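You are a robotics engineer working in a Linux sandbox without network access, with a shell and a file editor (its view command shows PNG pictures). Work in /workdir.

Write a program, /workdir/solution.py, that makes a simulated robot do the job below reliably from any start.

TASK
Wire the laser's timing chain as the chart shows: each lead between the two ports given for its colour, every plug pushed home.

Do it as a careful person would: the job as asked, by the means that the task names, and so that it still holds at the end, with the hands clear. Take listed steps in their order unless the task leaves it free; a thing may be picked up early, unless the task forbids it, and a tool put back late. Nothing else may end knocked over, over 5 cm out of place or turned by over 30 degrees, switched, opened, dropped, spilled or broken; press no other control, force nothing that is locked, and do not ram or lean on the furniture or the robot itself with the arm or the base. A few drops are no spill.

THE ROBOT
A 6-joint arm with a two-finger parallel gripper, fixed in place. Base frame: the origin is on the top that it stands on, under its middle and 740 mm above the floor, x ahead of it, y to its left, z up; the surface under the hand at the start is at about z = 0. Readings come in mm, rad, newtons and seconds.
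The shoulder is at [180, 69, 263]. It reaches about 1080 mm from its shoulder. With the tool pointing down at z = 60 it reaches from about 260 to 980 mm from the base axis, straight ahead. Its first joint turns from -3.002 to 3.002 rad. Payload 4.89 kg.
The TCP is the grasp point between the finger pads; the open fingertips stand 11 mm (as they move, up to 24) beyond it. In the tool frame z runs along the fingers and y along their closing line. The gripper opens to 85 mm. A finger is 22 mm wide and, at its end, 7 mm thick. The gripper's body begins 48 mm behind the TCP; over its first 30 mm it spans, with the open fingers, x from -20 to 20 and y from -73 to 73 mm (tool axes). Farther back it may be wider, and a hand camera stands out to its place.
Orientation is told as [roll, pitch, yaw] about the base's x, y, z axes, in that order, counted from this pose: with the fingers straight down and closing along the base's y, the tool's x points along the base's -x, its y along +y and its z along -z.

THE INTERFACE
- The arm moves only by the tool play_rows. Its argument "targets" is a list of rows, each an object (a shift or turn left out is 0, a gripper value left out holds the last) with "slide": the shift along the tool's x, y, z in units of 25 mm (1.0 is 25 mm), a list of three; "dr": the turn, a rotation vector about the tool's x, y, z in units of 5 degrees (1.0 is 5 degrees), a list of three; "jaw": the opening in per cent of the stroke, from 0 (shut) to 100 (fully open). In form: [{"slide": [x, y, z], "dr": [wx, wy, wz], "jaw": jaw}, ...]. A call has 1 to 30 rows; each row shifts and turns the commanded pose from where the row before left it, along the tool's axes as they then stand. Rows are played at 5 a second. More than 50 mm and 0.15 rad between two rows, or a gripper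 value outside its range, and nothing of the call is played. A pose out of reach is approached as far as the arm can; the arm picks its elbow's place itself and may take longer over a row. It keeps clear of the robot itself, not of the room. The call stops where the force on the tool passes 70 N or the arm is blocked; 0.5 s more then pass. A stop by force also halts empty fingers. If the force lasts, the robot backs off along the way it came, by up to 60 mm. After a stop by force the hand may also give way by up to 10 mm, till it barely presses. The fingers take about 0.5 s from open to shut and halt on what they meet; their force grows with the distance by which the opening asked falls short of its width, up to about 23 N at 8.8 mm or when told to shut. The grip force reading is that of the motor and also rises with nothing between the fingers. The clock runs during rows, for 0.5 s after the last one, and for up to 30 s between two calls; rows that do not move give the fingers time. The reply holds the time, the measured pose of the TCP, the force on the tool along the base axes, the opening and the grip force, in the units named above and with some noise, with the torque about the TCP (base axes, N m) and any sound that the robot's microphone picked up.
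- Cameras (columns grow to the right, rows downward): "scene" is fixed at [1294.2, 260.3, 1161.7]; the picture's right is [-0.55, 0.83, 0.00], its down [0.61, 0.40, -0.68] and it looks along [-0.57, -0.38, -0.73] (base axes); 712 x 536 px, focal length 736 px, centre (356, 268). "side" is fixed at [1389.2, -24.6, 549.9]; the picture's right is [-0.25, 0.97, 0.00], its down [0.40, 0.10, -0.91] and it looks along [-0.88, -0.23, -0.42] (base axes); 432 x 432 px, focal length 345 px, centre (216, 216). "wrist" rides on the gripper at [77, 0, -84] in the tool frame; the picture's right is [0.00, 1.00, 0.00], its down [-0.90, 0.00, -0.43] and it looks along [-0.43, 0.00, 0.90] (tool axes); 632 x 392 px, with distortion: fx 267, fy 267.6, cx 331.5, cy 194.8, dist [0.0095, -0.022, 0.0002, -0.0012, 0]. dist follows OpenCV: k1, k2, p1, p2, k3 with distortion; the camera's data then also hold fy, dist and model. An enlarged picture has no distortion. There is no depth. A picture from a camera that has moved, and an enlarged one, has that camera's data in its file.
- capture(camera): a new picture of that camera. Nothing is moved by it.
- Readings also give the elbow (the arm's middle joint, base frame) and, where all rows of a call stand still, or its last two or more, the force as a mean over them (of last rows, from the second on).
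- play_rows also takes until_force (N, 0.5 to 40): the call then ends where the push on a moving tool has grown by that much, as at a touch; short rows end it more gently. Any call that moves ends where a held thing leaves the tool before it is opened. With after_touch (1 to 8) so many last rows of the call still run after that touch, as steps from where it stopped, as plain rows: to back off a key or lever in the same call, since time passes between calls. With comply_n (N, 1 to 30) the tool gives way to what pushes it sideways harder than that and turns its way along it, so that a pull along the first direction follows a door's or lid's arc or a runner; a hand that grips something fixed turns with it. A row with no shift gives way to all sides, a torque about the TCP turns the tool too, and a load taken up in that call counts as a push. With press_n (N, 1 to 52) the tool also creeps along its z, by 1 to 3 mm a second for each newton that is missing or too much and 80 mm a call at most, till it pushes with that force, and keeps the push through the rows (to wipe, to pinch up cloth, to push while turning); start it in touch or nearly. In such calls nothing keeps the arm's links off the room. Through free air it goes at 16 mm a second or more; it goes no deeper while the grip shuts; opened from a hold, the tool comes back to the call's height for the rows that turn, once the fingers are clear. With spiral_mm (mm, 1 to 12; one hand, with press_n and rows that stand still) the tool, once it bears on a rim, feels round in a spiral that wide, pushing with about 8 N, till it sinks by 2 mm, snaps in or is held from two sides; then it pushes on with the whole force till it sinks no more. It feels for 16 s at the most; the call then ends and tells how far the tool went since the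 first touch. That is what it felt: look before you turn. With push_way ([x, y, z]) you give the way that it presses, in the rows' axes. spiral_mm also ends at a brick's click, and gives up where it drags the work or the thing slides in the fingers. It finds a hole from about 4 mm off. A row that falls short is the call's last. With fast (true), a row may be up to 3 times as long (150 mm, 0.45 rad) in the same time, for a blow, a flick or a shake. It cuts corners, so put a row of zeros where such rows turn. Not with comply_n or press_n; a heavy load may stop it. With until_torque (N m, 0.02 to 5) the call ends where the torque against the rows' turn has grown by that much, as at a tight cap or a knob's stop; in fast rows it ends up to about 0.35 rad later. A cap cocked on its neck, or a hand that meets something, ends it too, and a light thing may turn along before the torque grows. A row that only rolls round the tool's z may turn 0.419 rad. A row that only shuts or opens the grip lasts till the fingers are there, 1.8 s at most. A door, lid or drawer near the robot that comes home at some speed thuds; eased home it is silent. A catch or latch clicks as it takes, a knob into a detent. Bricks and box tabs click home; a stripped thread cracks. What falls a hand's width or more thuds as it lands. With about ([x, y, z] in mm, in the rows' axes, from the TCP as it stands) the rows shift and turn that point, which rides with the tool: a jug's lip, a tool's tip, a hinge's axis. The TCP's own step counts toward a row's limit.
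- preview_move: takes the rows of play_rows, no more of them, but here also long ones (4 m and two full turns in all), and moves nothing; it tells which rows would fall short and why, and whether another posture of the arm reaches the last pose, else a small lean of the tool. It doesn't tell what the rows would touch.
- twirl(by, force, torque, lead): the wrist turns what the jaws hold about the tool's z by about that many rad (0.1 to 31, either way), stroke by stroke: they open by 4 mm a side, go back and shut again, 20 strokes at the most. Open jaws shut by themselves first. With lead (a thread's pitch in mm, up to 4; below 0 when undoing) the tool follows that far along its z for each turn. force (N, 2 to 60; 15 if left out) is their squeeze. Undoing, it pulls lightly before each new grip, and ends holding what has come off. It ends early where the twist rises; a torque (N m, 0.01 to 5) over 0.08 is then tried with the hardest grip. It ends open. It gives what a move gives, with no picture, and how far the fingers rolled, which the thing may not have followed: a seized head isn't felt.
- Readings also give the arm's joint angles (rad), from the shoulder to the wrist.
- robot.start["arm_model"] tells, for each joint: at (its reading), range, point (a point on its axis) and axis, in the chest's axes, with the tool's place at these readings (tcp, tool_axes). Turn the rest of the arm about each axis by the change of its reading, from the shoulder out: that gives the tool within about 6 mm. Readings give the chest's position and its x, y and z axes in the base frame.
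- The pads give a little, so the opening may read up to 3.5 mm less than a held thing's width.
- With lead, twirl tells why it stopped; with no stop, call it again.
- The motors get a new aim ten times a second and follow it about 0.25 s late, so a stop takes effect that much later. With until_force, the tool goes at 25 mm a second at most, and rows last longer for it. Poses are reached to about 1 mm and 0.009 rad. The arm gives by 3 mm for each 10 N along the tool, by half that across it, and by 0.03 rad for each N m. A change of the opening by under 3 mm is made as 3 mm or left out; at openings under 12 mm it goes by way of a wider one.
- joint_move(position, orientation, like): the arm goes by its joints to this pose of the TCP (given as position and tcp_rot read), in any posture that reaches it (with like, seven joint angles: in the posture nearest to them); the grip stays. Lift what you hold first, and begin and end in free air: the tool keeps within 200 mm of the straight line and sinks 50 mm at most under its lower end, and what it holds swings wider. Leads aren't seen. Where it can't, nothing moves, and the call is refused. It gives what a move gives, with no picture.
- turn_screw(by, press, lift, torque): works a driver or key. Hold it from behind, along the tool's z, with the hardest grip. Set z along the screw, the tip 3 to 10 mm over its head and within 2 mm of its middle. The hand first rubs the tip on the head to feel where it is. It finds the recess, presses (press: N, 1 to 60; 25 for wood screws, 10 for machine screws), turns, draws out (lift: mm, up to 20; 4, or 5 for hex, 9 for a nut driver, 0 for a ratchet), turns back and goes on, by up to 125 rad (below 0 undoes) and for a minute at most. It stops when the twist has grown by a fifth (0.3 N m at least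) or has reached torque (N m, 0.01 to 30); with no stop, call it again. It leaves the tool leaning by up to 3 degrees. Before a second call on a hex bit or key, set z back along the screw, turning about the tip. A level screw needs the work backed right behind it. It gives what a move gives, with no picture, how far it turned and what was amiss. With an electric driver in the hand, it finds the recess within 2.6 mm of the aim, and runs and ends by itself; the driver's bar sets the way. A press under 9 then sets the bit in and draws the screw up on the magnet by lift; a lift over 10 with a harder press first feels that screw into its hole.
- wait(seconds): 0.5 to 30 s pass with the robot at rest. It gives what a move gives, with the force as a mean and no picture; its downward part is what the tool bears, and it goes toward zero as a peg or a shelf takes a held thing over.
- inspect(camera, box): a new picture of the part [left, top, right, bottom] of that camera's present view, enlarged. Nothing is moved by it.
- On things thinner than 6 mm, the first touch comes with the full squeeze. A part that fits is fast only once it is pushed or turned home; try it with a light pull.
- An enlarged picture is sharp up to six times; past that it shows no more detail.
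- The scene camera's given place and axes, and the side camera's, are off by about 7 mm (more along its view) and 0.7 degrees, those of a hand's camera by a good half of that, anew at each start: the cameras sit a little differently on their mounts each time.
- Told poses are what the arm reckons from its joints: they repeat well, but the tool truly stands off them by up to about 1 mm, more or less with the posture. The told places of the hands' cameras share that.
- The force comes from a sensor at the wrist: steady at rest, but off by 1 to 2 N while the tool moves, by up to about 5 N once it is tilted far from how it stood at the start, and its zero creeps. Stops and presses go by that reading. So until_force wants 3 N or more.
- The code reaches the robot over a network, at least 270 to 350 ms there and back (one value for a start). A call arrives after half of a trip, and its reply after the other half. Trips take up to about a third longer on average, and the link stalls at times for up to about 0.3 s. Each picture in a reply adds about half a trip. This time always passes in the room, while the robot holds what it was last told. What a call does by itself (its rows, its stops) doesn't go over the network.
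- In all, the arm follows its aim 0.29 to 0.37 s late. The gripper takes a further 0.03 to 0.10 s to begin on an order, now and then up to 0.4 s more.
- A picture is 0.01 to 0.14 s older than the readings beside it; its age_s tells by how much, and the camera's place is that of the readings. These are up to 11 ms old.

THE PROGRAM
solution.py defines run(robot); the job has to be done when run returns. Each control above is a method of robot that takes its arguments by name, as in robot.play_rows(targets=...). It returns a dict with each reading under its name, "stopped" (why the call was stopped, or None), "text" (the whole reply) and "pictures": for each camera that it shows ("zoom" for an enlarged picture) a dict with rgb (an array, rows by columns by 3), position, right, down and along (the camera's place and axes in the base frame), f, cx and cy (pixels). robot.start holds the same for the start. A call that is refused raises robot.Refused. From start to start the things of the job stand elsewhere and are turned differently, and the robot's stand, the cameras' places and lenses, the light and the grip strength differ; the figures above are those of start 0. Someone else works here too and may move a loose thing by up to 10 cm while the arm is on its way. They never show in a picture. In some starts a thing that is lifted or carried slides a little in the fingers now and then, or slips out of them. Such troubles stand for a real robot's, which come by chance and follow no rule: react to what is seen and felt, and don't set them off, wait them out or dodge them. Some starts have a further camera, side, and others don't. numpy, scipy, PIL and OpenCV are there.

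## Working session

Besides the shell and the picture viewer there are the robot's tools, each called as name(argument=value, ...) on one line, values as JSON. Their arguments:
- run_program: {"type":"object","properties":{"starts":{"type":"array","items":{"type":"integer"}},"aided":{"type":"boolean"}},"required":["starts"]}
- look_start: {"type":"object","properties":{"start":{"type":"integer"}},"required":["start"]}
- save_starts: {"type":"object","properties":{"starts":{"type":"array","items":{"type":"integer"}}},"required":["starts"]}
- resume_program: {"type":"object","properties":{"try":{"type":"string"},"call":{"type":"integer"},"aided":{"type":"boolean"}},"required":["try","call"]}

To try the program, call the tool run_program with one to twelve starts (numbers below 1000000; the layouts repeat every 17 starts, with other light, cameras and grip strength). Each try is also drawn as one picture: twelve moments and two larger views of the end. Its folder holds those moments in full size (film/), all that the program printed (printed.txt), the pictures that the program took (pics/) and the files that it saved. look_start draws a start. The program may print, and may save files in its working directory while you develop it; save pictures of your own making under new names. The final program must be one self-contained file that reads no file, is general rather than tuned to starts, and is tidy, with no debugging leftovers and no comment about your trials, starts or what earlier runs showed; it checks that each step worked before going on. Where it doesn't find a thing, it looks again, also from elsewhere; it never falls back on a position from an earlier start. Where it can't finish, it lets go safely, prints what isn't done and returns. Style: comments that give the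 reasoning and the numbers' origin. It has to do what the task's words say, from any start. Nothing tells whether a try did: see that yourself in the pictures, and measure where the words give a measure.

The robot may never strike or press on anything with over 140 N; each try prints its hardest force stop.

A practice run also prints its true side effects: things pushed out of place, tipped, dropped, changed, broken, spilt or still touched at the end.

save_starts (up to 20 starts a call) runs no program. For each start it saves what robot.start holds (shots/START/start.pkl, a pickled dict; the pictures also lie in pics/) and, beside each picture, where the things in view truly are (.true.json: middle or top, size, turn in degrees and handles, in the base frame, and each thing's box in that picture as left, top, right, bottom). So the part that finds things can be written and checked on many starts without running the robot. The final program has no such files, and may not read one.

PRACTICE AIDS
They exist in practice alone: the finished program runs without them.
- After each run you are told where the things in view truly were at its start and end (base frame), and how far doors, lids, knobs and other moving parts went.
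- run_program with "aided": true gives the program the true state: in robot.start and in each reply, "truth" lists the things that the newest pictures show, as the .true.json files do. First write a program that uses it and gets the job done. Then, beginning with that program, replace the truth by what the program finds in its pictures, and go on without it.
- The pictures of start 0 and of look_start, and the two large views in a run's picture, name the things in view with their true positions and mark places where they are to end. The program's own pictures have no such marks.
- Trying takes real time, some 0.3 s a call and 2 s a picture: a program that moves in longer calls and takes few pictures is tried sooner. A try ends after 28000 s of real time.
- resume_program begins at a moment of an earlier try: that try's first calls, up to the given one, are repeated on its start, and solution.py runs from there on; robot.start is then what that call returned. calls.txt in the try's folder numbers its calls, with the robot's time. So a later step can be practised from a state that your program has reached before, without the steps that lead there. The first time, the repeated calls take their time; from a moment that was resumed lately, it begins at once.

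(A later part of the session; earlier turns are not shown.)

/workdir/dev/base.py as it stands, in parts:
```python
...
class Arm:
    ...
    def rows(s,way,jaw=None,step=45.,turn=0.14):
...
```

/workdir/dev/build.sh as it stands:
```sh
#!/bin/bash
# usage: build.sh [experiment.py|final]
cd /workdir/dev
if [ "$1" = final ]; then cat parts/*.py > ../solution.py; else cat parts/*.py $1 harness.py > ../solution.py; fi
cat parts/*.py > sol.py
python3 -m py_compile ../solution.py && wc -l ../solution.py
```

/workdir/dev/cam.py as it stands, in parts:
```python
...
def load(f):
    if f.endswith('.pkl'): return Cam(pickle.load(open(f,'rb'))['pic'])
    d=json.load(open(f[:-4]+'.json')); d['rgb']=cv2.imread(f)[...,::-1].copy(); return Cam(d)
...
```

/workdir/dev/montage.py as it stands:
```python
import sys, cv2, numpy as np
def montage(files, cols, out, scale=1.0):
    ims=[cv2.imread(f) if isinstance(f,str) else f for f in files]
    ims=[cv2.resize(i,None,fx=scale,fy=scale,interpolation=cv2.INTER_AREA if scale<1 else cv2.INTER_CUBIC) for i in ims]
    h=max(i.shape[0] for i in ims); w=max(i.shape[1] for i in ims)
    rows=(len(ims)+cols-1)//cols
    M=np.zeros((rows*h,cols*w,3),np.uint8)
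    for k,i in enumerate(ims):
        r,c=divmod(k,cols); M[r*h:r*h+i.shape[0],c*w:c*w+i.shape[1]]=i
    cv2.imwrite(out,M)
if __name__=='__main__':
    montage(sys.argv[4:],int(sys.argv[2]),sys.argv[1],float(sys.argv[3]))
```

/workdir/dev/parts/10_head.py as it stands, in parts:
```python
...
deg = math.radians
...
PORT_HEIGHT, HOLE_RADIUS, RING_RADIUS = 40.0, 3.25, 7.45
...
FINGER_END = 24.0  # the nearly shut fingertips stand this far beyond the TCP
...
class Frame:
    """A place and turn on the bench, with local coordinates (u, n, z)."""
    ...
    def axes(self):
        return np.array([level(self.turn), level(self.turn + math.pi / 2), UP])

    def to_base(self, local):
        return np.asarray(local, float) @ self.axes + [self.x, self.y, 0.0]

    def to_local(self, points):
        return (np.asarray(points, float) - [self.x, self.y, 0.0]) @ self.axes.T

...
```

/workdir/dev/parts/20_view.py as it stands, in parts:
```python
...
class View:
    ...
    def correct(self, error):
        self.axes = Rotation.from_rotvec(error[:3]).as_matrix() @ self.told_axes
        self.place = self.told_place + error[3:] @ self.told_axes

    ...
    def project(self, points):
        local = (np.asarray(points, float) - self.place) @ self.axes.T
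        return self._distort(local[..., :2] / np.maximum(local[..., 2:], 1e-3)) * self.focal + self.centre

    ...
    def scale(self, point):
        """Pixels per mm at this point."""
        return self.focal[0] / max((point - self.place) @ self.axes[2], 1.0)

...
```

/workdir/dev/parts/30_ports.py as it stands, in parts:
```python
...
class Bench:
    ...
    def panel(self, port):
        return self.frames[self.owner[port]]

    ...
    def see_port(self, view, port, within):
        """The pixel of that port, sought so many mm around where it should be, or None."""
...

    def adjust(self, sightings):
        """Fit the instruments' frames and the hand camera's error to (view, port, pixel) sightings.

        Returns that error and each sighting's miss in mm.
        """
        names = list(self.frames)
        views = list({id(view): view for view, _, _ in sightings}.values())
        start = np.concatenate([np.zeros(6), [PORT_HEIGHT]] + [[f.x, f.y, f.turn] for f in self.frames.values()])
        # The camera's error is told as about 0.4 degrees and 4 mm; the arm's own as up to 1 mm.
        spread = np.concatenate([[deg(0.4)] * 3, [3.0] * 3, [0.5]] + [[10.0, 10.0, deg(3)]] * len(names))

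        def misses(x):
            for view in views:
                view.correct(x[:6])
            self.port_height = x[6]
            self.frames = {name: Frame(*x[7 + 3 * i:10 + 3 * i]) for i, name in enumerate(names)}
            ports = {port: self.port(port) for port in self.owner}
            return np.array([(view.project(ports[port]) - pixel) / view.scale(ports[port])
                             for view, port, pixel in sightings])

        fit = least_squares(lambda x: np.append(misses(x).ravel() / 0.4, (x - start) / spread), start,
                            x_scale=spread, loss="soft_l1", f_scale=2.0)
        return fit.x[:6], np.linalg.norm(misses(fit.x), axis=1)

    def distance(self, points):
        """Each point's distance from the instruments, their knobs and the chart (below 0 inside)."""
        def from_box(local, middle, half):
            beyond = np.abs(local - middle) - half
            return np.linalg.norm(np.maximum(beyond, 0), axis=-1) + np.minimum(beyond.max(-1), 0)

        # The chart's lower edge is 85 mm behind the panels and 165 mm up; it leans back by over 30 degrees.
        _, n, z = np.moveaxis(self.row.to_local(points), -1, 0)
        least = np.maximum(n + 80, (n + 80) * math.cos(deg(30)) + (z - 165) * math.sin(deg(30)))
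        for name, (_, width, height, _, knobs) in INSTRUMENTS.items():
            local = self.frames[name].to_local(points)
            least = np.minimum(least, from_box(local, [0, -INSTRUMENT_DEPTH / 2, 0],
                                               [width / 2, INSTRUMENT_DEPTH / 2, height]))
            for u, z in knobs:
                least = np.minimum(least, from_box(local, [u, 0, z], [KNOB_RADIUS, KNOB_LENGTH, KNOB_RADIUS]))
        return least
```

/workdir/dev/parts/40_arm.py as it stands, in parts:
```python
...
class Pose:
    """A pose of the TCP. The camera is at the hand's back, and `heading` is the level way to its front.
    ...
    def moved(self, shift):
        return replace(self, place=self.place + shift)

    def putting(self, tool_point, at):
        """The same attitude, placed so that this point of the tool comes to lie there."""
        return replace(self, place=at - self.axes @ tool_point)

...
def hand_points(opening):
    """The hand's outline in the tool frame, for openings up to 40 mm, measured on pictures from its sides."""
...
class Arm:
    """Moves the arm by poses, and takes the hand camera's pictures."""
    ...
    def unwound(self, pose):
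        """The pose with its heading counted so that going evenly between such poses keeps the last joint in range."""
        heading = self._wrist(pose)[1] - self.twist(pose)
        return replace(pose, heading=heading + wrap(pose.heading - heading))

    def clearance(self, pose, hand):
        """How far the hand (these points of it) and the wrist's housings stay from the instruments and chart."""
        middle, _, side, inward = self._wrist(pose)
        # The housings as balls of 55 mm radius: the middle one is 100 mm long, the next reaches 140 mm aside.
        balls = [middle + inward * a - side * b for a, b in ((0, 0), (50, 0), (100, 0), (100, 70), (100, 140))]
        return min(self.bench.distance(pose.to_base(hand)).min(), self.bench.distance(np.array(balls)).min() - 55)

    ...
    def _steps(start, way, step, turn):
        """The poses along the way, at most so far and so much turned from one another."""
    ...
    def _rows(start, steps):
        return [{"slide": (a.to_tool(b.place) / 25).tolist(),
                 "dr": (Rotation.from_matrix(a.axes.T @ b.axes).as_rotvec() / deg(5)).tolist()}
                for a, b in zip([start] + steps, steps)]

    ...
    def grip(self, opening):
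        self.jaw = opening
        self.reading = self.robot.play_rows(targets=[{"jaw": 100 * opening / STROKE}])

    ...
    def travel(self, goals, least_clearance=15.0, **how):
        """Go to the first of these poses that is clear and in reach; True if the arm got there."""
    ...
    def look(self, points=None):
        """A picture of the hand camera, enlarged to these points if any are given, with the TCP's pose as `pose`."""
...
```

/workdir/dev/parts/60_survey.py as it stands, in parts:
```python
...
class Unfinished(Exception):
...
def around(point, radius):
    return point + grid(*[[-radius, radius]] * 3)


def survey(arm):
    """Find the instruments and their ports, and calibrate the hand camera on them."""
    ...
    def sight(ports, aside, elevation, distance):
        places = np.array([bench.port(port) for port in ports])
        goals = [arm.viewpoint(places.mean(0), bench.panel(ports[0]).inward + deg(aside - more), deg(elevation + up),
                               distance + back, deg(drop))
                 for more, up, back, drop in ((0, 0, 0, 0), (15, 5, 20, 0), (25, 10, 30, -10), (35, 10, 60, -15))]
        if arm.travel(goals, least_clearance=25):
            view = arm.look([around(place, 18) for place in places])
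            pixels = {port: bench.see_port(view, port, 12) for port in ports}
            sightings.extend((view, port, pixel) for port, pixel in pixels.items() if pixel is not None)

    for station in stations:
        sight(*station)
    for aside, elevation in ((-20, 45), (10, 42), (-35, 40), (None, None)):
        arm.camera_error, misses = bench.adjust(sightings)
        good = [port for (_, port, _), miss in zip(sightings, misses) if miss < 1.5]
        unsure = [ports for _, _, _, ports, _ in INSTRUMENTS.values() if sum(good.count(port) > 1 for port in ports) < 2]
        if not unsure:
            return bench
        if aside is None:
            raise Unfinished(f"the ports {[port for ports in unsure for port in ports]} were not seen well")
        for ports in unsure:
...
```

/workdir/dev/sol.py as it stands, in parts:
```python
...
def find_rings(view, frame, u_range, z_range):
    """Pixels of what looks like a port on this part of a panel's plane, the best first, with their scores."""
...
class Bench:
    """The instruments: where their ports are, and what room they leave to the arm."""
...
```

```bash
cd /workdir; ls runs/006_start7/pics | tr '\n' ' '; ls runs/006_start7/film;  python3 dev/montage.py dev/m1.png 3 1 runs/006_start4/film/11*.png runs/006_start7/film/11*.png runs/006_start7/film/09*.png $(ls runs/006_start7/pics/*_zoom.png runs/006_start7/pics/*wrist.png | sort | tail -3); cat > dev/logs.py <<'E'
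import pickle, cv2, numpy as np, sys
def read(d,pics=True):
    out=[]
    with open(f'/workdir/runs/{d}/log.pkl','rb') as f:
        while True:
            try: n,kw,rep=pickle.load(f)
            except Exception: break
            if pics and isinstance(rep,dict):
                for p in rep['pictures'].values(): p['rgb']=cv2.imdecode(p['rgb'],1)
            out.append((n,kw,rep))
    return out
if __name__=='__main__':
    L=read(sys.argv[1],False); a=int(sys.argv[2]); b=int(sys.argv[3]) if len(sys.argv)>3 else len(L)
    for i,(n,kw,rep) in list(enumerate(L))[a:b]:
        if isinstance(rep,str): print(i,n,'REFUSED',rep); continue
        if n=='preview_move': print(i,'preview',len(kw['targets']),rep['text'][:260]); continue
        if 'position' in rep: print(i,n,len(kw.get('targets',[])),{k:v for k,v in kw.items() if k!='targets'},'t',rep['clock'],rep['position'],rep['tcp_rot'],'F',rep['ft_force'],'w',rep['grip_width'],(rep['stopped'] or '')[:60],{k:v for k,v in rep.items() if k not in ('position','tcp_rot','ft_force','ft_torque','grip_width','gripper_force','clock','joint angles','elbow','chest position','chest axes','text','pictures','stopped','truth','mean force','arm_model') and 'joints allow' not in k})
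        else: print(i,n,kw)
E
python3 dev/logs.py 006_start4 60 82 | cut -c1-300;  python3 dev/logs.py 006_start7 34 64 | cut -c1-280
```

```text
000_scene.json 000_scene.png 000_side.json 000_side.png 000_wrist.json 000_wrist.png 003_zoom.json 003_zoom.png 007_zoom.json 007_zoom.png 011_zoom.json 011_zoom.png 014_zoom.json 014_zoom.png 018_zoom.json 018_zoom.png 021_zoom.json 021_zoom.png 025_zoom.json 025_zoom.png 028_zoom.json 028_zoom.png 032_zoom.json 032_zoom.png 040_zoom.json 040_zoom.png 044_zoom.json 044_zoom.png 053_zoom.json 053_zoom.png 067_zoom.json 067_zoom.png 00_0s.png
01_6s.png
02_11s.png
03_11s.png
04_17s.png
05_23s.png
06_30s.png
07_35s.png
08_42s.png
09_42s.png
10_48s.png
11_50s.png
60 preview 13 would fall short: row 12, 13 (row 12: the arm would meet the robot's body; short by 20.0 mm and 0.0 rad; no clear posture reaches the last pose from here; it does with the tool turned by [0.157, 0.209, -0.035] rad about the base axes)
61 preview 11 would fall short: row 5, 6, 7, 8, 9, 10, 11 (row 5: the arm would meet the robot's body; short by 28.0 mm and 0.0 rad; no clear posture reaches the last pose from here)
62 preview 11 would fall short: row 6, 7, 8, 9, 10, 11 (row 6: the arm would meet the robot's body; short by 32.0 mm and 0.0 rad; no clear posture reaches the last pose from here)
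63 preview 11 would fall short: row 7, 8, 9, 10, 11 (row 7: the arm would meet the robot's body; short by 36.0 mm and 0.0 rad; no clear posture reaches the last pose from here)
64 preview 12 would fall short: row 8, 9, 10, 11, 12 (row 8: the arm would meet the robot's body; short by 3.0 mm and 0.0 rad; no clear posture reaches the last pose from here)
65 preview 13 would fall short: row 10, 11, 12, 13 (row 10: the arm would meet the robot's body; short by 10.0 mm and 0.0 rad; no clear posture reaches the last pose from here; it does with the tool turned by [0.297, 0.419, -0.14] rad about the base axes)
66 preview 13 would fall short: row 11, 12, 13 (row 11: the arm would meet the robot's body; short by 16.0 mm and 0.0 rad; no clear posture reaches the last pose from here)
67 preview 13 would fall short: row 12, 13 (row 12: the arm would meet the robot's body; short by 21.0 mm and 0.0 rad; no clear posture reaches the last pose from here; it does with the tool turned by [0.14, 0.227, -0.052] rad about the base axes)
68 preview 11 would fall short: row 5, 6, 7, 8, 9, 10, 11 (row 5: the arm would meet the robot's body; short by 9.0 mm and 0.0 rad; no clear posture reaches the last pose from here)
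69 preview 11 would fall short: row 6, 7, 8, 9, 10, 11 (row 6: the arm would meet the robot's body; short by 12.0 mm and 0.0 rad; no clear posture reaches the last pose from here)
70 preview 12 would fall short: row 8, 9, 10, 11, 12 (row 8: the arm would meet the robot's body; short by 18.0 mm and 0.0 rad; no clear posture reaches the last pose from here)
71 preview 12 would fall short: row 9, 10, 11, 12 (row 9: the arm would meet the robot's body; short by 25.0 mm and 0.0 rad; no clear posture reaches the last pose from here)
72 preview 13 would fall short: row 11, 12, 13 (row 11: the arm would meet the robot's body; short by 34.0 mm and 0.0 rad; no clear posture reaches the last pose from here; it does with the tool turned by [0.244, 0.419, -0.192] rad about the base axes)
73 preview 14 would fall short: row 12, 13, 14 (row 12: the arm would meet the robot's body; short by 16.0 mm and 0.0 rad; no clear posture reaches the last pose from here; it does with the tool turned by [0.227, 0.436, -0.175] rad about the base axes)
74 preview 14 would fall short: row 12, 13 (row 12: the arm would meet the robot's body; short by 6.0 mm and 0.0 rad; no clear posture reaches the last pose from here; it does with the tool turned by [0.157, 0.07, -0.192] rad about the base axes)
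75 preview 10 would fall short: row 5, 6, 7, 8, 9, 10 (row 5: the arm would meet the robot's body; short by 30.0 mm and 0.0 rad; no clear posture reaches the last pose from here)
76 preview 9 would fall short: row 5, 6, 7, 8, 9 (row 5: the arm would meet the robot's body; short by 14.0 mm and 0.0 rad; no clear posture reaches the last pose from here)
77 preview 9 would fall short: row 6, 7, 8, 9 (row 6: the arm would meet the robot's body; short by 20.0 mm and 0.0 rad; no clear posture reaches the last pose from here; it does with the tool turned by [0.349, 0.384, -0.105] rad about the base axes)
78 preview 10 would fall short: row 8, 9, 10 (row 8: the arm would meet the robot's body; short by 25.0 mm and 0.0 rad; no clear posture reaches the last pose from here; it does with the tool turned by [0.332, 0.401, -0.105] rad about the base axes)
79 preview 11 would fall short: row 10, 11 (row 10: the arm would meet the robot's body; short by 30.0 mm and 0.0 rad; no clear posture reaches the last pose from here; it does with the tool turned by [0.157, 0.209, -0.052] rad about the base axes)
80 preview 11 would fall short: row 11 (row 11: the arm would meet the robot's body; short by 12.0 mm and 0.0 rad; no clear posture reaches the last pose from here; it does with the tool turned by [0.157, 0.209, -0.035] rad about the base axes)
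81 preview 12 every row is in reach
34 play_rows 5 {} t 34.3 [176.3, -245.8, 183.3] [0.002, -0.166, -2.018] F [0.8, 1.2, -0.1] w 85.1  {}
35 inspect {'camera': 'wrist', 'box': [252, 142, 416, 244]}
36 preview 5 every row is in reach
37 play_rows 5 {} t 37.2 [363.8, -238.7, 155.8] [-0.002, -0.345, -1.927] F [0.6, 1.4, -0.5] w 85.1  {}
38 inspect {'camera': 'wrist', 'box': [263, 153, 392, 233]}
39 preview 5 would fall short: row 4, 5 (row 4: the arm would meet the robot's body; short by 14.0 mm and 0.0 rad; another posture of the arm reaches the last pose)
40 preview 6 would fall short: row 4, 5, 6 (row 4: the arm would meet the robot's body; short by 25.0 mm and 0.0 rad; another posture of the arm reaches the last pose)
41 preview 8 would fall short: row 7, 8 (row 7: the arm would meet the robot's body; short by 23.0 mm and 0.0 rad; another posture of the arm reaches the last pose)
42 preview 14 would fall short: row 13, 14 (row 13: the arm would meet the robot's body; short by 28.0 mm and 0.0 rad; another posture of the arm reaches the last pose)
43 preview 22 would fall short: row 21, 22 (row 21: the arm would meet the robot's body; short by 25.0 mm and 0.0 rad; another posture of the arm reaches the last pose)
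44 preview 5 every row is in reach
45 play_rows 4 {} t 41.7 [192.7, -240.9, 176.4] [0.0, -0.251, -2.187] F [0.5, 1.3, -0.5] w 85.1  {}
46 inspect {'camera': 'wrist', 'box': [241, 135, 422, 247]}
47 preview 4 would fall short: row 1, 2, 3, 4 (row 1: the arm would meet the robot's body; short by 5.0 mm and 0.07 rad; no clear posture reaches the last pose from here; it does with the tool turned by [-0.035, 0.244, -0.105] rad about the base axes)
48 preview 4 would fall short: row 1, 2, 3, 4 (row 1: the arm would meet the robot's body; short by 21.0 mm and 0.105 rad; no clear posture reaches the last pose from here; it does with the tool turned by [-0.035, 0.244, -0.105] rad about the base axes)
49 preview 13 would fall short: row 10, 11, 12, 13 (row 10: the arm would meet the robot's body; short by 24.0 mm and 0.035 rad; no clear posture reaches the last pose from here; it does with the tool turned by [-0.035, 0.244, -0.105] rad about the base axes)
50 preview 19 would fall short: row 16, 17, 18, 19 (row 16: the arm would meet the robot's body; short by 38.0 mm and 0.035 rad; no clear posture reaches the last pose from here; it does with the tool turned by [-0.035, 0.244, -0.105] rad about the base axes)
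51 preview 25 would fall short: row 22, 23, 24, 25 (row 22: the arm would meet the robot's body; short by 31.0 mm and 0.017 rad; no clear posture reaches the last pose from here; it does with the tool turned by [-0.035, 0.244, -0.105] rad about the base axes)
52 preview 3 would fall short: row 2, 3 (row 2: the arm would meet the robot's body; short by 14.0 mm and 0.192 rad; no clear posture reaches the last pose from here; it does with the tool turned by [0.209, 0.157, -0.052] rad about the base axes)
53 preview 4 would fall short: row 1, 2, 3, 4 (row 1: the arm would meet the robot's body; short by 13.0 mm and 0.052 rad; no clear posture reaches the last pose from here; it does with the tool turned by [0.209, 0.157, -0.052] rad about the base axes)
54 preview 13 would fall short: row 11, 12, 13 (row 11: the arm would meet the robot's body; short by 7.0 mm and 0.0 rad; no clear posture reaches the last pose from here; it does with the tool turned by [0.209, 0.157, -0.052] rad about the base axes)
55 preview 19 would fall short: row 17, 18, 19 (row 17: the arm would meet the robot's body; short by 14.0 mm and 0.017 rad; no clear posture reaches the last pose from here; it does with the tool turned by [0.209, 0.157, -0.052] rad about the base axes)
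56 preview 25 would fall short: row 24, 25 (row 24: the arm would meet the robot's body; short by 38.0 mm and 0.017 rad; no clear posture reaches the last pose from here; it does with the tool turned by [0.209, 0.157, -0.052] rad about the base axes)
57 preview 3 every row is in reach
58 play_rows 3 {} t 47.9 [174.1, -216.9, 171.9] [0.0, -0.046, -1.838] F [0.3, 0.1, -0.1] w 85.1  {}
59 inspect {'camera': 'wrist', 'box': [247, 192, 406, 290]}
60 preview 3 would fall short: row 2, 3 (row 2: the arm would meet the robot's body; short by 13.0 mm and 0.192 rad; no clear posture reaches the last pose from here; it does with the tool turned by [0.14, 0.192, -0.105] rad about the base axes)
61 preview 4 would fall short: row 1, 2, 3, 4 (row 1: the arm would meet the robot's body; short by 10.0 mm and 0.052 rad; no clear posture reaches the last pose from here; it does with the tool turned by [0.14, 0.192, -0.105] rad about the base axes)
62 preview 12 would fall short: row 12 (row 12: the arm would meet the robot's body; short by 18.0 mm and 0.017 rad; no clear posture reaches the last pose from here; it does with the tool turned by [0.14, 0.192, -0.105] rad about the base axes)
63 preview 18 would fall short: row 18 (row 18: the arm would meet the robot's body; short by 19.0 mm and 0.017 rad; no clear posture reaches the last pose from here; it does with the tool turned by [0.14, 0.192, -0.105] rad about the base axes)
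```

View /workdir/dev/m1.png

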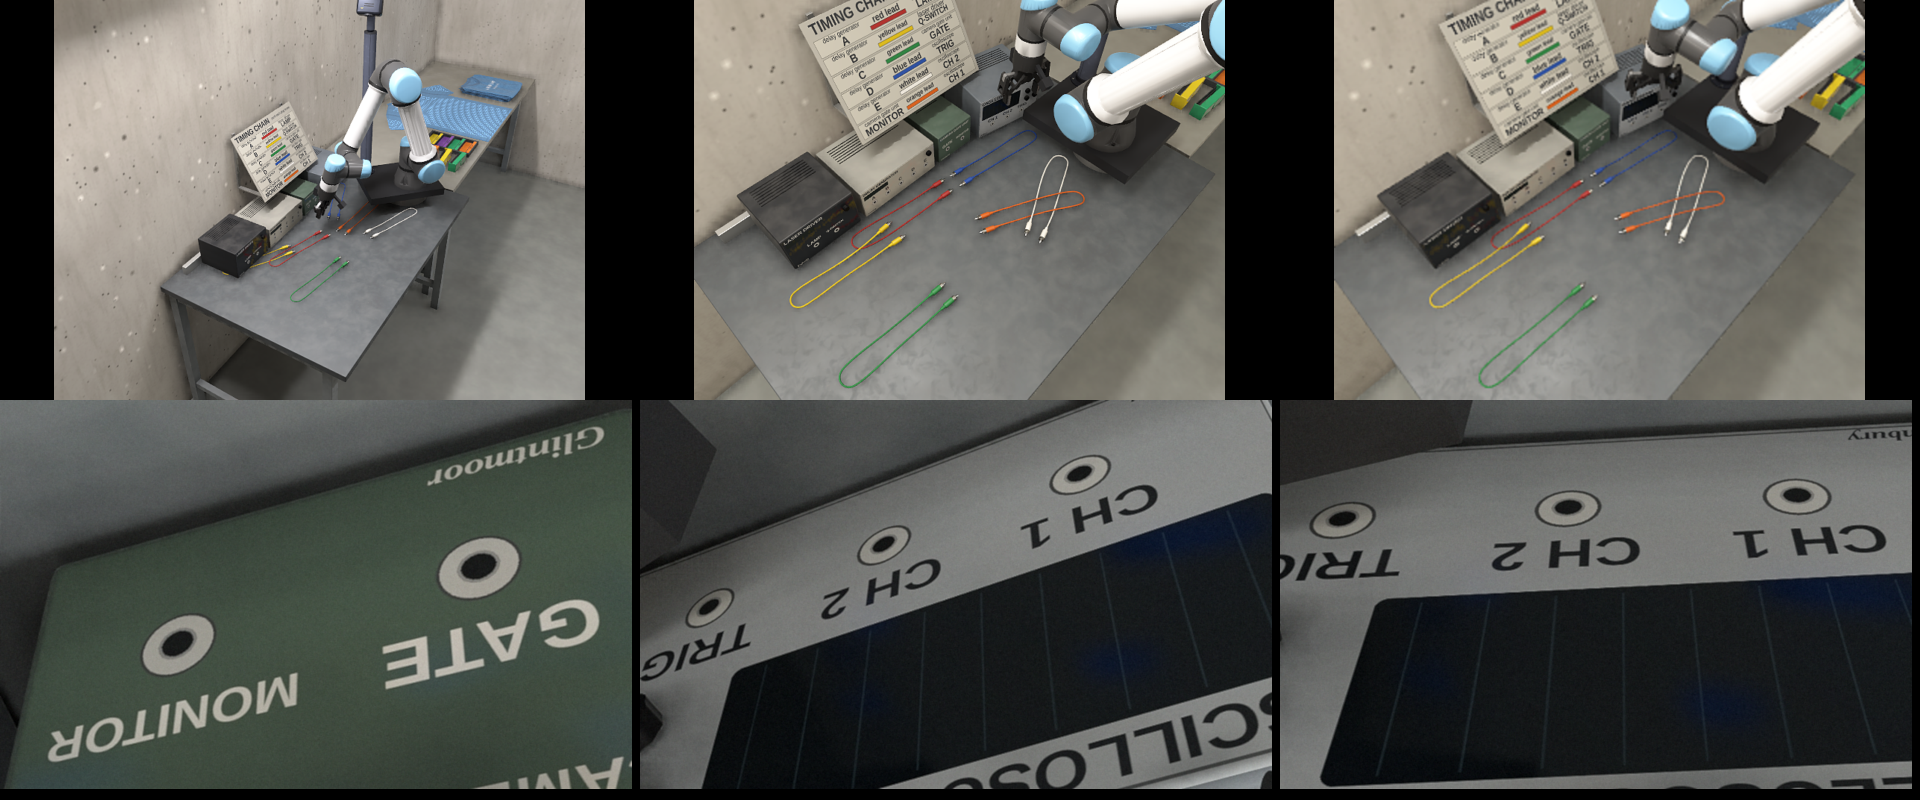

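```bash
cd /workdir/dev; python3 - <<'E'
import re
s=open('parts/30_ports.py').read()
old=s[s.index("    def adjust(self"):s.index("    def distance(self")]
new='''    def adjust(self, sightings):
        """Fit the instruments' frames and the hand camera's error to (view, port, pixel) sightings.

        Returns that error and each sighting's miss in mm.
        """
        views = list({id(view): view for view, _, _ in sightings}.values())
        # Each instrument is counted from the row's frame, so one that isn't seen yet moves with the row.
        others = [name for name in self.frames if self.frames[name] is not self.row]
        start = np.concatenate([np.zeros(6), [PORT_HEIGHT, self.row.x, self.row.y, self.row.turn]] + [
            [*self.row.to_local([f.x, f.y, 0])[:2], f.turn - self.row.turn] for f in map(self.frames.get, others)])
        # The camera's error is told as about 0.4 degrees and 4 mm; the arm's own as up to 1 mm.
        spread = np.concatenate([[deg(0.4)] * 3, [4.0] * 3, [0.5, 20.0, 20.0, deg(5)]] + [[6.0, 6.0, deg(2)]] * 3)

        def misses(x):
            for view in views:
                view.correct(x[:6])
            self.port_height, row = x[6], Frame(*x[7:10])
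            self.frames["delay generator"] = row
            for name, (u, n, turn) in zip(others, x[10:].reshape(-1, 3)):
                self.frames[name] = Frame(*row.to_base([u, n, 0])[:2], row.turn + turn)
            ports = {port: self.port(port) for port in self.owner}
            return np.array([(view.project(ports[port]) - pixel) / view.scale(ports[port])
                             for view, port, pixel in sightings])

        fit = least_squares(lambda x: np.append(misses(x).ravel() / 0.3, (x - start) / spread), start,
                            x_scale=spread, loss="soft_l1", f_scale=2.0)
        return fit.x[:6], np.linalg.norm(misses(fit.x), axis=1)

'''
s=s.replace(old,new); open('parts/30_ports.py','w').write(s)
s=open('parts/60_survey.py').read()
s=s.replace('''    for station in stations:
        sight(*station)
''','''    for count, station in enumerate(stations):
        sight(*station)
        if count > 2 and sightings:
            arm.camera_error, _ = bench.adjust(sightings)
''').replace("see_port(view, port, 12)","see_port(view, port, 15)").replace("around(place, 18)","around(place, 20)")
open('parts/60_survey.py','w').write(s)
E
cat > exp_survey.py <<'E'
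def run(robot):
    arm=Arm(robot)
    bench=survey(arm)
    row=bench.row
    print('err',np.degrees(arm.camera_error[:3]),arm.camera_error[3:],'row',round(row.x,1),round(row.y,1),round(math.degrees(row.turn),2),'base at',row.to_local([0,0,0]))
    arm.grip(13)
    for p,h in [([380,-200,200],-150),([420,-100,60],-140),([200,-330,200],-170)]:
        if abs(row.turn)<.3 and p[1]<-300: continue
        ok=arm.travel([Pose(np.array(p,float),deg(h),deg(30))]); v=arm.look(); print(ok,p)
    arm.travel([Pose(row.to_base([-100,110,90]),row.inward,deg(15))])
    import re
    for port in ['TRIG','CH 2','CH 1']:
        print(port)
        for tilt in (5,12,18,25,32,40):
            out=[]
            for roll in (0,15,30,45,55,65,75,85):
                f=bench.panel(port); g=np.array([0,0,FINGER_END]); P=Pose(np.zeros(3),f.inward,deg(tilt),deg(-roll))
                end=P.putting(g,bench.port(port)+f.axes[1]*20); pre=end.moved(f.axes[1]*14)
                way=[arm.unwound(w) for w in [replace(pre,place=row.to_base([-100,90,70])),pre.moved(f.axes[0]*100+[0,0,20]),pre,end]]
                steps=arm._steps(arm.aim,way,50,.3)
                t=robot.preview_move(targets=arm._rows(arm.aim,steps))['text']
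                m=re.search(r'short by ([\d.]+)',t); rows=re.search(r'row ([\d, ]+)\(',t)
                last=rows and int(rows.group(1).split(',')[-1])==len(steps)
                out.append('%-16s'%((('X' if last else 'p')+m.group(1)[:-2]+('A' if 'another' in t else '')+('b' if 'body' in t else '?') if m else 'OK')+' c%d'%arm.clearance(end,hand_points(13))))
            print('%3d'%tilt,''.join(out))
E
./build.sh exp_survey.py
```

```text
743 ../solution.py
```

run_program(starts=[4,7,2], aided=true)

```text
start 4: the program ran to its end; ended at 121 s after 212 calls; force stops 0; side effects: none; picture: runs/007_start4/film.png
truly, at the start (base frame, mm): green lead middle [505.0, -556.0, 3.0]; green plug middle [432.0, -413.0, 7.0], turned -135.0 degrees; green plug middle [397.0, -438.0, 7.0], turned 24.0 degrees; white lead middle [198.0, -111.0, 3.0]; white plug middle [288.0, -243.0, 7.0], turned 36.0 degrees; white plug middle [250.0, -262.0, 7.0], turned -162.0 degrees; red lead middle [297.0, -598.0, 3.0]; red plug middle [241.0, -444.0, 6.0], turned 26.0 degrees; red plug middle [205.0, -471.0, 6.0], turned 26.0 degrees; orange lead middle [111.0, -240.0, 3.0]; orange plug middle [232.0, -345.0, 7.0], turned 50.0 degrees; orange plug middle [199.0, -374.0, 7.0], turned -148.0 degrees; yellow lead middle [325.0, -775.0, 3.0]; yellow plug middle [309.0, -615.0, 7.0], turned 7.0 degrees; yellow plug middle [266.0, -626.0, 7.0], turned -133.0 degrees; blue lead middle [-44.0, -316.0, 3.0]
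truly, at the end (base frame, mm): green lead middle [505.0, -556.0, 3.0]; green plug middle [432.0, -413.0, 7.0], turned -135.0 degrees; green plug middle [397.0, -438.0, 7.0], turned 24.0 degrees; white lead middle [198.0, -111.0, 3.0]; white plug middle [288.0, -243.0, 7.0], turned 36.0 degrees; white plug middle [250.0, -262.0, 7.0], turned -162.0 degrees; red lead middle [297.0, -598.0, 3.0]; red plug middle [241.0, -444.0, 6.0], turned 26.0 degrees; red plug middle [205.0, -471.0, 6.0], turned 26.0 degrees; orange lead middle [111.0, -240.0, 3.0]; orange plug middle [232.0, -345.0, 7.0], turned 50.0 degrees; orange plug middle [199.0, -374.0, 7.0], turned -148.0 degrees; yellow lead middle [325.0, -775.0, 3.0]; yellow plug middle [309.0, -615.0, 7.0], turned 7.0 degrees; yellow plug middle [266.0, -626.0, 7.0], turned -133.0 degrees; blue lead middle [-44.0, -316.0, 3.0]
 0.  ]
True [380, -200, 200]
True [420, -100, 60]
True [200, -330, 200]
TRIG
  5 X7b c-3         X14b c-4        X28b c-19       X17b c-25       X10b c-25       OK c-25         OK c-25         OK c-38         
 12 X42b c3         X12b c0         X31b c-11       X4b c-11        X14b c-11       OK c-11         OK c-11         OK c-24         
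 18 X15b c7         X6b c3          X30b c0         X6b c0          X7b c0          OK c0           OK c0           X31b c0         
 25 X48b c10        X41b c10        X23b c10        X4b c10         X24b c10        X18b c10        X33b c10        X13b c10        
 32 X27b c10        X26b c10        X11b c10        X21b c10        X14b c10        X23b c10        X22b c10        X30b c10        
 40 X25b c11        X20b c11        X20b c11        X18b c11        X34b c11        X35b c11        X43b c11        X48b c11        
CH 2
  5 X28b c1         X6b c-4         X4b c-19        OK c-25         OK c-25         OK c-18         OK c-22         OK c-22         
 12 X23b c7         X6b c0          X7b c-11        OK c-11         OK c-11         OK c-9          OK c-8          OK c-19         
 18 X14b c9         X34b c3         X6b c0          OK c0           OK c0           OK c0           OK c1           OK c-11         
 25 X49b c10        X26b c10        X34b c10        OK c10          OK c10          OK c10          X11b c10        X26b c10        
 32 X31b c10        X10b c10        X24b c10        OK c10          X7b c10         X10b c10        X4b c10         X14b c10        
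 40 X12b c11        X34b c11        X31b c11        X17b c11        X24b c11        X21b c11        X41b c11        X47b c11        
CH 1
  5 X21b c3         X16b c-4        OK c-4          OK c-1          OK c-16         OK c-25         OK c-25         OK c-25         
 12 X18b c7         p17b c0         OK c0           OK c1           OK c-11         OK c-11         OK c-11         OK c-11         
 18 X12b c9         X13b c3         OK c1           OK c5           OK c0           OK c0           OK c0           OK c0           
 25 X33b c10        X37b c10        OK c10          OK c10          OK c10          OK c10          OK c10          OK c10          
 32 X14b c10        X23b c10        OK c10          OK c10          OK c10          OK c10          X17b c10        X27b c10        
 40 X27b c11        X16b c11        OK c11          X13b c11        X13b c11        X4b c11         X34Ab c11       X4b c11         
real 67 s, cpu 7 s

start 7: the program crashed; ended at 52 s after 64 calls; force stops 0; side effects: none; picture: runs/007_start7/film.png
truly, at the start (base frame, mm): green lead middle [838.0, -11.0, 3.0]; green plug middle [681.0, 18.0, 7.0], turned -82.0 degrees; green plug middle [679.0, -25.0, 7.0], turned 77.0 degrees; white lead middle [245.0, -24.0, 3.0]; white plug middle [386.0, 59.0, 7.0], turned -79.0 degrees; white plug middle [396.0, 17.0, 7.0], turned 107.0 degrees; red lead middle [622.0, -248.0, 3.0]; red plug middle [468.0, -211.0, 7.0], turned 78.0 degrees; red plug middle [459.0, -253.0, 7.0], turned 34.0 degrees; orange lead middle [317.0, -2.0, 4.0]; orange plug middle [471.0, -51.0, 6.0], turned -113.0 degrees; orange plug middle [449.0, -89.0, 7.0], turned -112.0 degrees; yellow lead middle [815.0, -228.0, 3.0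]; yellow plug middle [658.0, -193.0, 7.0], turned -53.0 degrees; yellow plug middle [656.0, -246.0, 7.0], turned 114.0 degrees; blue lead middle [236.0, -205.0, 3.0]
truly, at the end (base frame, mm): green lead middle [838.0, -11.0, 3.0]; green plug middle [681.0, 18.0, 7.0], turned -82.0 degrees; green plug middle [679.0, -25.0, 7.0], turned 77.0 degrees; white lead middle [245.0, -24.0, 3.0]; white plug middle [386.0, 59.0, 7.0], turned -79.0 degrees; white plug middle [396.0, 17.0, 7.0], turned 107.0 degrees; red lead middle [622.0, -248.0, 3.0]; red plug middle [468.0, -211.0, 7.0], turned 78.0 degrees; red plug middle [459.0, -253.0, 7.0], turned 34.0 degrees; orange lead middle [317.0, -2.0, 4.0]; orange plug middle [471.0, -51.0, 6.0], turned -113.0 degrees; orange plug middle [449.0, -89.0, 7.0], turned -112.0 degrees; yellow lead middle [815.0, -228.0, 3.0]; yellow plug middle [658.0, -193.0, 7.0], turned -53.0 degrees; yellow plug middle [656.0, -246.0, 7.0], turned 114.0 degrees; blue lead middle [236.0, -205.0, 3.0]
real 34 s, cpu 6 s
Traceback (most recent call last):
  File "solution.py", line 742, in run
    try: _real_run(_Recorder(robot))
         ~~~~~~~~~^^^^^^^^^^^^^^^^^^
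  File "solution.py", line 694, in run
    bench=survey(arm)
  File "solution.py", line 687, in survey
    raise Unfinished(f"the ports {[port for ports in unsure for port in ports]} were not seen well")
<run_path>.Unfinished: the ports ['CH 1', 'CH 2', 'TRIG'] were not seen well

start 2: the program ran to its end; ended at 98 s after 188 calls; force stops 0; side effects: none; picture: runs/007_start2/film.png
truly, at the start (base frame, mm): green lead middle [699.0, 75.0, 3.0]; green plug middle [556.0, 2.0, 7.0], turned -45.0 degrees; green plug middle [581.0, -33.0, 7.0], turned 114.0 degrees; white lead middle [254.0, -31.0, 3.0]; white plug middle [414.0, -33.0, 7.0], turned 90.0 degrees; white plug middle [407.0, -76.0, 7.0], turned -108.0 degrees; red lead middle [648.0, -178.0, 3.0]; red plug middle [490.0, -152.0, 7.0], turned -82.0 degrees; red plug middle [489.0, -195.0, 7.0], turned 78.0 degrees; orange lead middle [167.0, -181.0, 3.0]; orange plug middle [320.0, -132.0, 7.0], turned 109.0 degrees; orange plug middle [327.0, -175.0, 7.0], turned -89.0 degrees; yellow lead middle [726.0, -287.0, 3.0]; yellow plug middle [576.0, -256.0, 7.0], turned -103.0 degrees; yellow plug middle [563.0, -297.0, 7.0], turned 69.0 degrees; blue lead middle [192.0, -314.0, 3.0]
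truly, at the end (base frame, mm): green lead middle [699.0, 75.0, 3.0]; green plug middle [556.0, 2.0, 7.0], turned -45.0 degrees; green plug middle [581.0, -33.0, 7.0], turned 114.0 degrees; white lead middle [254.0, -31.0, 3.0]; white plug middle [414.0, -33.0, 7.0], turned 90.0 degrees; white plug middle [407.0, -76.0, 7.0], turned -108.0 degrees; red lead middle [648.0, -178.0, 3.0]; red plug middle [490.0, -152.0, 7.0], turned -82.0 degrees; red plug middle [489.0, -195.0, 7.0], turned 78.0 degrees; orange lead middle [167.0, -181.0, 3.0]; orange plug middle [320.0, -132.0, 7.0], turned 109.0 degrees; orange plug middle [327.0, -175.0, 7.0], turned -89.0 degrees; yellow lead middle [726.0, -287.0, 3.0]; yellow plug middle [576.0, -256.0, 7.0], turned -103.0 degrees; yellow plug middle [563.0, -297.0, 7.0], turned 69.0 degrees; blue lead middle [192.0, -314.0, 3.0]
at [-495.23  356.13    0.  ]
True [380, -200, 200]
True [420, -100, 60]
TRIG
  5 X34b c-3        OK c-5          OK c-19         OK c-25         OK c-25         OK c-25         OK c-25         X26b c-25       
 12 p28b c3         p7Ab c0         OK c-11         X36Ab c-11      X35b c-11       X30b c-11       X23b c-11       X34b c-11       
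 18 p42b c7         p27b c3         X28Ab c0        X16b c0         X16b c0         X6b c0          X7b c0          X4b c0          
 25 X33b c10        X41b c10        X34b c10        X34b c10        X27b c10        X35b c10        X36b c10        X46b c10        
 32 X27b c10        X12b c10        X3b c10         X13b c10        X28b c10        X33b c10        X40b c10        X49b c10        
 40 X52b c11        X49b c11        X5b c11         X37b c11        X38b c11        X33b c11        X14b c11        X20b c11        
CH 2
  5 OK c1           OK c-5          OK c-19         OK c-25         OK c-25         OK c-19         OK c-22         OK c-26         
 12 p14Ab c7        OK c0           OK c-11         OK c-11         OK c-11         OK c-9          OK c-8          X11b c-14       
 18 p5b c9          p6b c3          X4Ab c0         X12Ab c0        OK c0           OK c0           OK c2           X17b c2         
 25 X51b c10        X7b c10         X27b c10        X14b c10        X14b c10        X21b c10        X20b c10        X33b c10        
 32 X17b c10        X28b c10        X21b c10        X36b c10        X17b c10        X16b c10        X39b c10        X47b c10        
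 40 X44b c11        X36b c11        X26b c11        X21b c11        X20b c11        X14b c11        X15b c11        X19b c11        
CH 1
  5 OK c2           OK c-4          OK c-4          OK c-1          OK c-16         OK c-25         OK c-25         OK c-25         
 12 OK c7           OK c0           OK c0           OK c1           OK c-11         OK c-11         OK c-11         OK c-11         
 18 p17b c9         OK c3           OK c1           OK c5           OK c0           OK c0           OK c0           X6b c0          
 25 X14b c10        p16Ab c10       OK c10          OK c10          OK c10          OK c10          X33Ab c10       X11b c10        
 32 X30b c10        X6b c10         p6Ab c10        X5b c10         X15b c10        X8b c10         X27Ab c10       X35b c10        
 40 X31b c11        X11b c11        X7b c11         X9b c11         X37b c11        X28b c11        X16b c11        X19b c11        
real 59 s, cpu 6 s
```

```bash
cd /workdir/dev; cat > replay.py <<'E'
import logs, numpy as np
class Refused(Exception): pass
class End(Exception): pass
class Replay:
    Refused=Refused
    def __init__(s,d):
        s.L=logs.read(d); s.start=s.L[0][2]; s.i=0
    def __getattr__(s,name):
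        def call(**kw):
            s.i+=1
            if s.i>=len(s.L): raise End('log end')
            n,k,rep=s.L[s.i]
            if n!=name: raise End(f'diverged at {s.i}: {name} vs {n}')
            if isinstance(rep,str): raise Refused(rep)
            return rep
        return call
E
cat > t6.py <<'E'
from sol import *
import sol, replay
np.set_printoptions(precision=2,suppress=True,linewidth=200)
r=replay.Replay('007_start7'); arm=Arm(r)
old=Bench.see_port
def sp(self,view,port,within):
    panel=self.panel(port); u,_,z=panel.to_local(self.port(port))
    rings=find_rings(view,panel,(u-within,u+within),(z-within,z+within))
    p=old(self,view,port,within); print(port,view.project(self.port(port)),rings[:2],p); return p
Bench.see_port=sp
o2=Bench.adjust
def adj(self,s):
    e,m=o2(self,s); print(e,m,self.frames); return e,m
Bench.adjust=adj
try: survey(arm)
except Exception as e: print(repr(e))
E
python3 t6.py | tail -22 | cut -c1-420; cd ..; python3 dev/montage.py dev/m1.png 3 1 $(ls runs/007_start4/pics/*wrist.png | sort | tail -3) $(ls runs/007_start2/pics/*wrist.png | sort | tail -2) runs/007_start2/film/11*.png;  ls runs/007_start[24]/pics/*wrist.png; grep err runs/007_start[24]/printed.txt
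```

```text
[ 0.   -0.    0.01  3.31 -0.06 -3.2 ] [0.04 0.03 0.06 0.06 0.21 0.17 0.11 0.16 0.15 0.35 0.21 0.23 0.23 0.18 0.11 0.12 0.13 0.19 0.22 0.33 0.17 0.04 0.05] {'laser driver': Frame(x=np.float64(785.5235415423093), y=np.float64(-303.5589973381516), turn=np.float64(0.00014520604516705498)), 'delay generator': Frame(x=np.float64(545.4287767316665), y=np.float64(-304.23135168012215), turn=np.float64(0.0002208645432818898)),
CH 1 [435.32 146.56] [] None
CH 2 [284.73 230.28] [] None
TRIG [170.27 293.91] [] None
[ 0.   -0.    0.01  3.31 -0.06 -3.2 ] [0.04 0.03 0.06 0.06 0.21 0.17 0.11 0.16 0.15 0.35 0.21 0.23 0.23 0.18 0.11 0.12 0.13 0.19 0.22 0.33 0.17 0.04 0.05] {'laser driver': Frame(x=np.float64(785.5235174969861), y=np.float64(-303.5590276104119), turn=np.float64(0.00014717456910764366)), 'delay generator': Frame(x=np.float64(545.428774839581), y=np.float64(-304.23132851657175), turn=np.float64(0.0002223131401183203)), 
CH 1 [507.95 130.02] [] None
CH 2 [312.07 203.72] [] None
TRIG [135.01 270.34] [] None
[ 0.   -0.    0.01  3.31 -0.06 -3.2 ] [0.04 0.03 0.06 0.06 0.21 0.17 0.11 0.16 0.15 0.35 0.21 0.23 0.23 0.18 0.11 0.12 0.13 0.19 0.22 0.33 0.17 0.04 0.05] {'laser driver': Frame(x=np.float64(785.5235182460276), y=np.float64(-303.55902794148057), turn=np.float64(0.00014721247637208558)), 'delay generator': Frame(x=np.float64(545.4287758152126), y=np.float64(-304.23132809447804), turn=np.float64(0.00022233551810993553)
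[ 0.   -0.    0.01  3.31 -0.06 -3.2 ] [0.04 0.03 0.06 0.06 0.21 0.17 0.11 0.16 0.15 0.35 0.21 0.23 0.23 0.18 0.11 0.12 0.13 0.19 0.22 0.33 0.17 0.04 0.05] {'laser driver': Frame(x=np.float64(785.5235192914281), y=np.float64(-303.5590279197595), turn=np.float64(0.00014719996039911268)), 'delay generator': Frame(x=np.float64(545.4287764191487), y=np.float64(-304.23132832295755), turn=np.float64(0.00022232095197188449))
GATE [467.16 169.3 ] [(array([467.16, 169.3 ]), np.float32(0.97811157))] [467.51 170.26]
MONITOR [189.49 239.24] [(array([189.49, 239.24]), np.float32(0.9793426))] [189.59 240.39]
CH 1 [465.25 122.26] [] None
CH 2 [304.78 207.76] [] None
TRIG [167.05 281.14] [] None
[ 0.   -0.    0.01  3.17  0.07 -3.18] [0.04 0.02 0.06 0.07 0.23 0.18 0.1  0.13 0.11 0.35 0.21 0.23 0.23 0.19 0.09 0.11 0.13 0.2  0.22 0.31 0.16 0.1  0.08 0.07 0.09] {'laser driver': Frame(x=np.float64(785.4868148143636), y=np.float64(-303.5648831629681), turn=np.float64(0.0008586578511677537)), 'delay generator': Frame(x=np.float64(545.400782777909), y=np.float64(-304.2235267813329), turn=np.float64(0.000803666639508
CH 1 [528.53 153.15] [] None
CH 2 [321.98 196.85] [] None
TRIG [125.54 238.4 ] [] None
[ 0.   -0.    0.01  3.17  0.07 -3.18] [0.04 0.02 0.06 0.07 0.23 0.18 0.1  0.13 0.11 0.35 0.21 0.23 0.23 0.19 0.09 0.11 0.13 0.2  0.22 0.31 0.16 0.1  0.08 0.07 0.09] {'laser driver': Frame(x=np.float64(785.4867845229194), y=np.float64(-303.56510494430745), turn=np.float64(0.0008682480242428721)), 'delay generator': Frame(x=np.float64(545.4008448923292), y=np.float64(-304.22341892743736), turn=np.float64(0.000807960976
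[ 0.   -0.    0.01  3.17  0.07 -3.18] [0.04 0.02 0.06 0.07 0.23 0.18 0.1  0.13 0.11 0.35 0.21 0.23 0.23 0.19 0.09 0.11 0.13 0.2  0.22 0.31 0.16 0.1  0.08 0.07 0.09] {'laser driver': Frame(x=np.float64(785.4867840980987), y=np.float64(-303.5651064780349), turn=np.float64(0.0008685318118564485)), 'delay generator': Frame(x=np.float64(545.4008457300073), y=np.float64(-304.2234177222316), turn=np.float64(0.00080801856389
Unfinished("the ports ['CH 1', 'CH 2', 'TRIG'] were not seen well")
runs/007_start2/pics/000_wrist.png
runs/007_start2/pics/046_wrist.png
runs/007_start2/pics/050_wrist.png
runs/007_start4/pics/000_wrist.png
runs/007_start4/pics/069_wrist.png
runs/007_start4/pics/073_wrist.png
runs/007_start4/pics/077_wrist.png
runs/007_start2/printed.txt:err [-0.09  0.    0.05] [  2.61  -3.01 -17.53] row 495.8 -355.3 0.1 base at [-495.23  356.13    0.  ]
runs/007_start4/printed.txt:err [-0.15  0.01  0.04] [0.25 2.93 8.85] row 170.0 -600.8 -44.95 base at [-544.71  305.15    0.  ]
```

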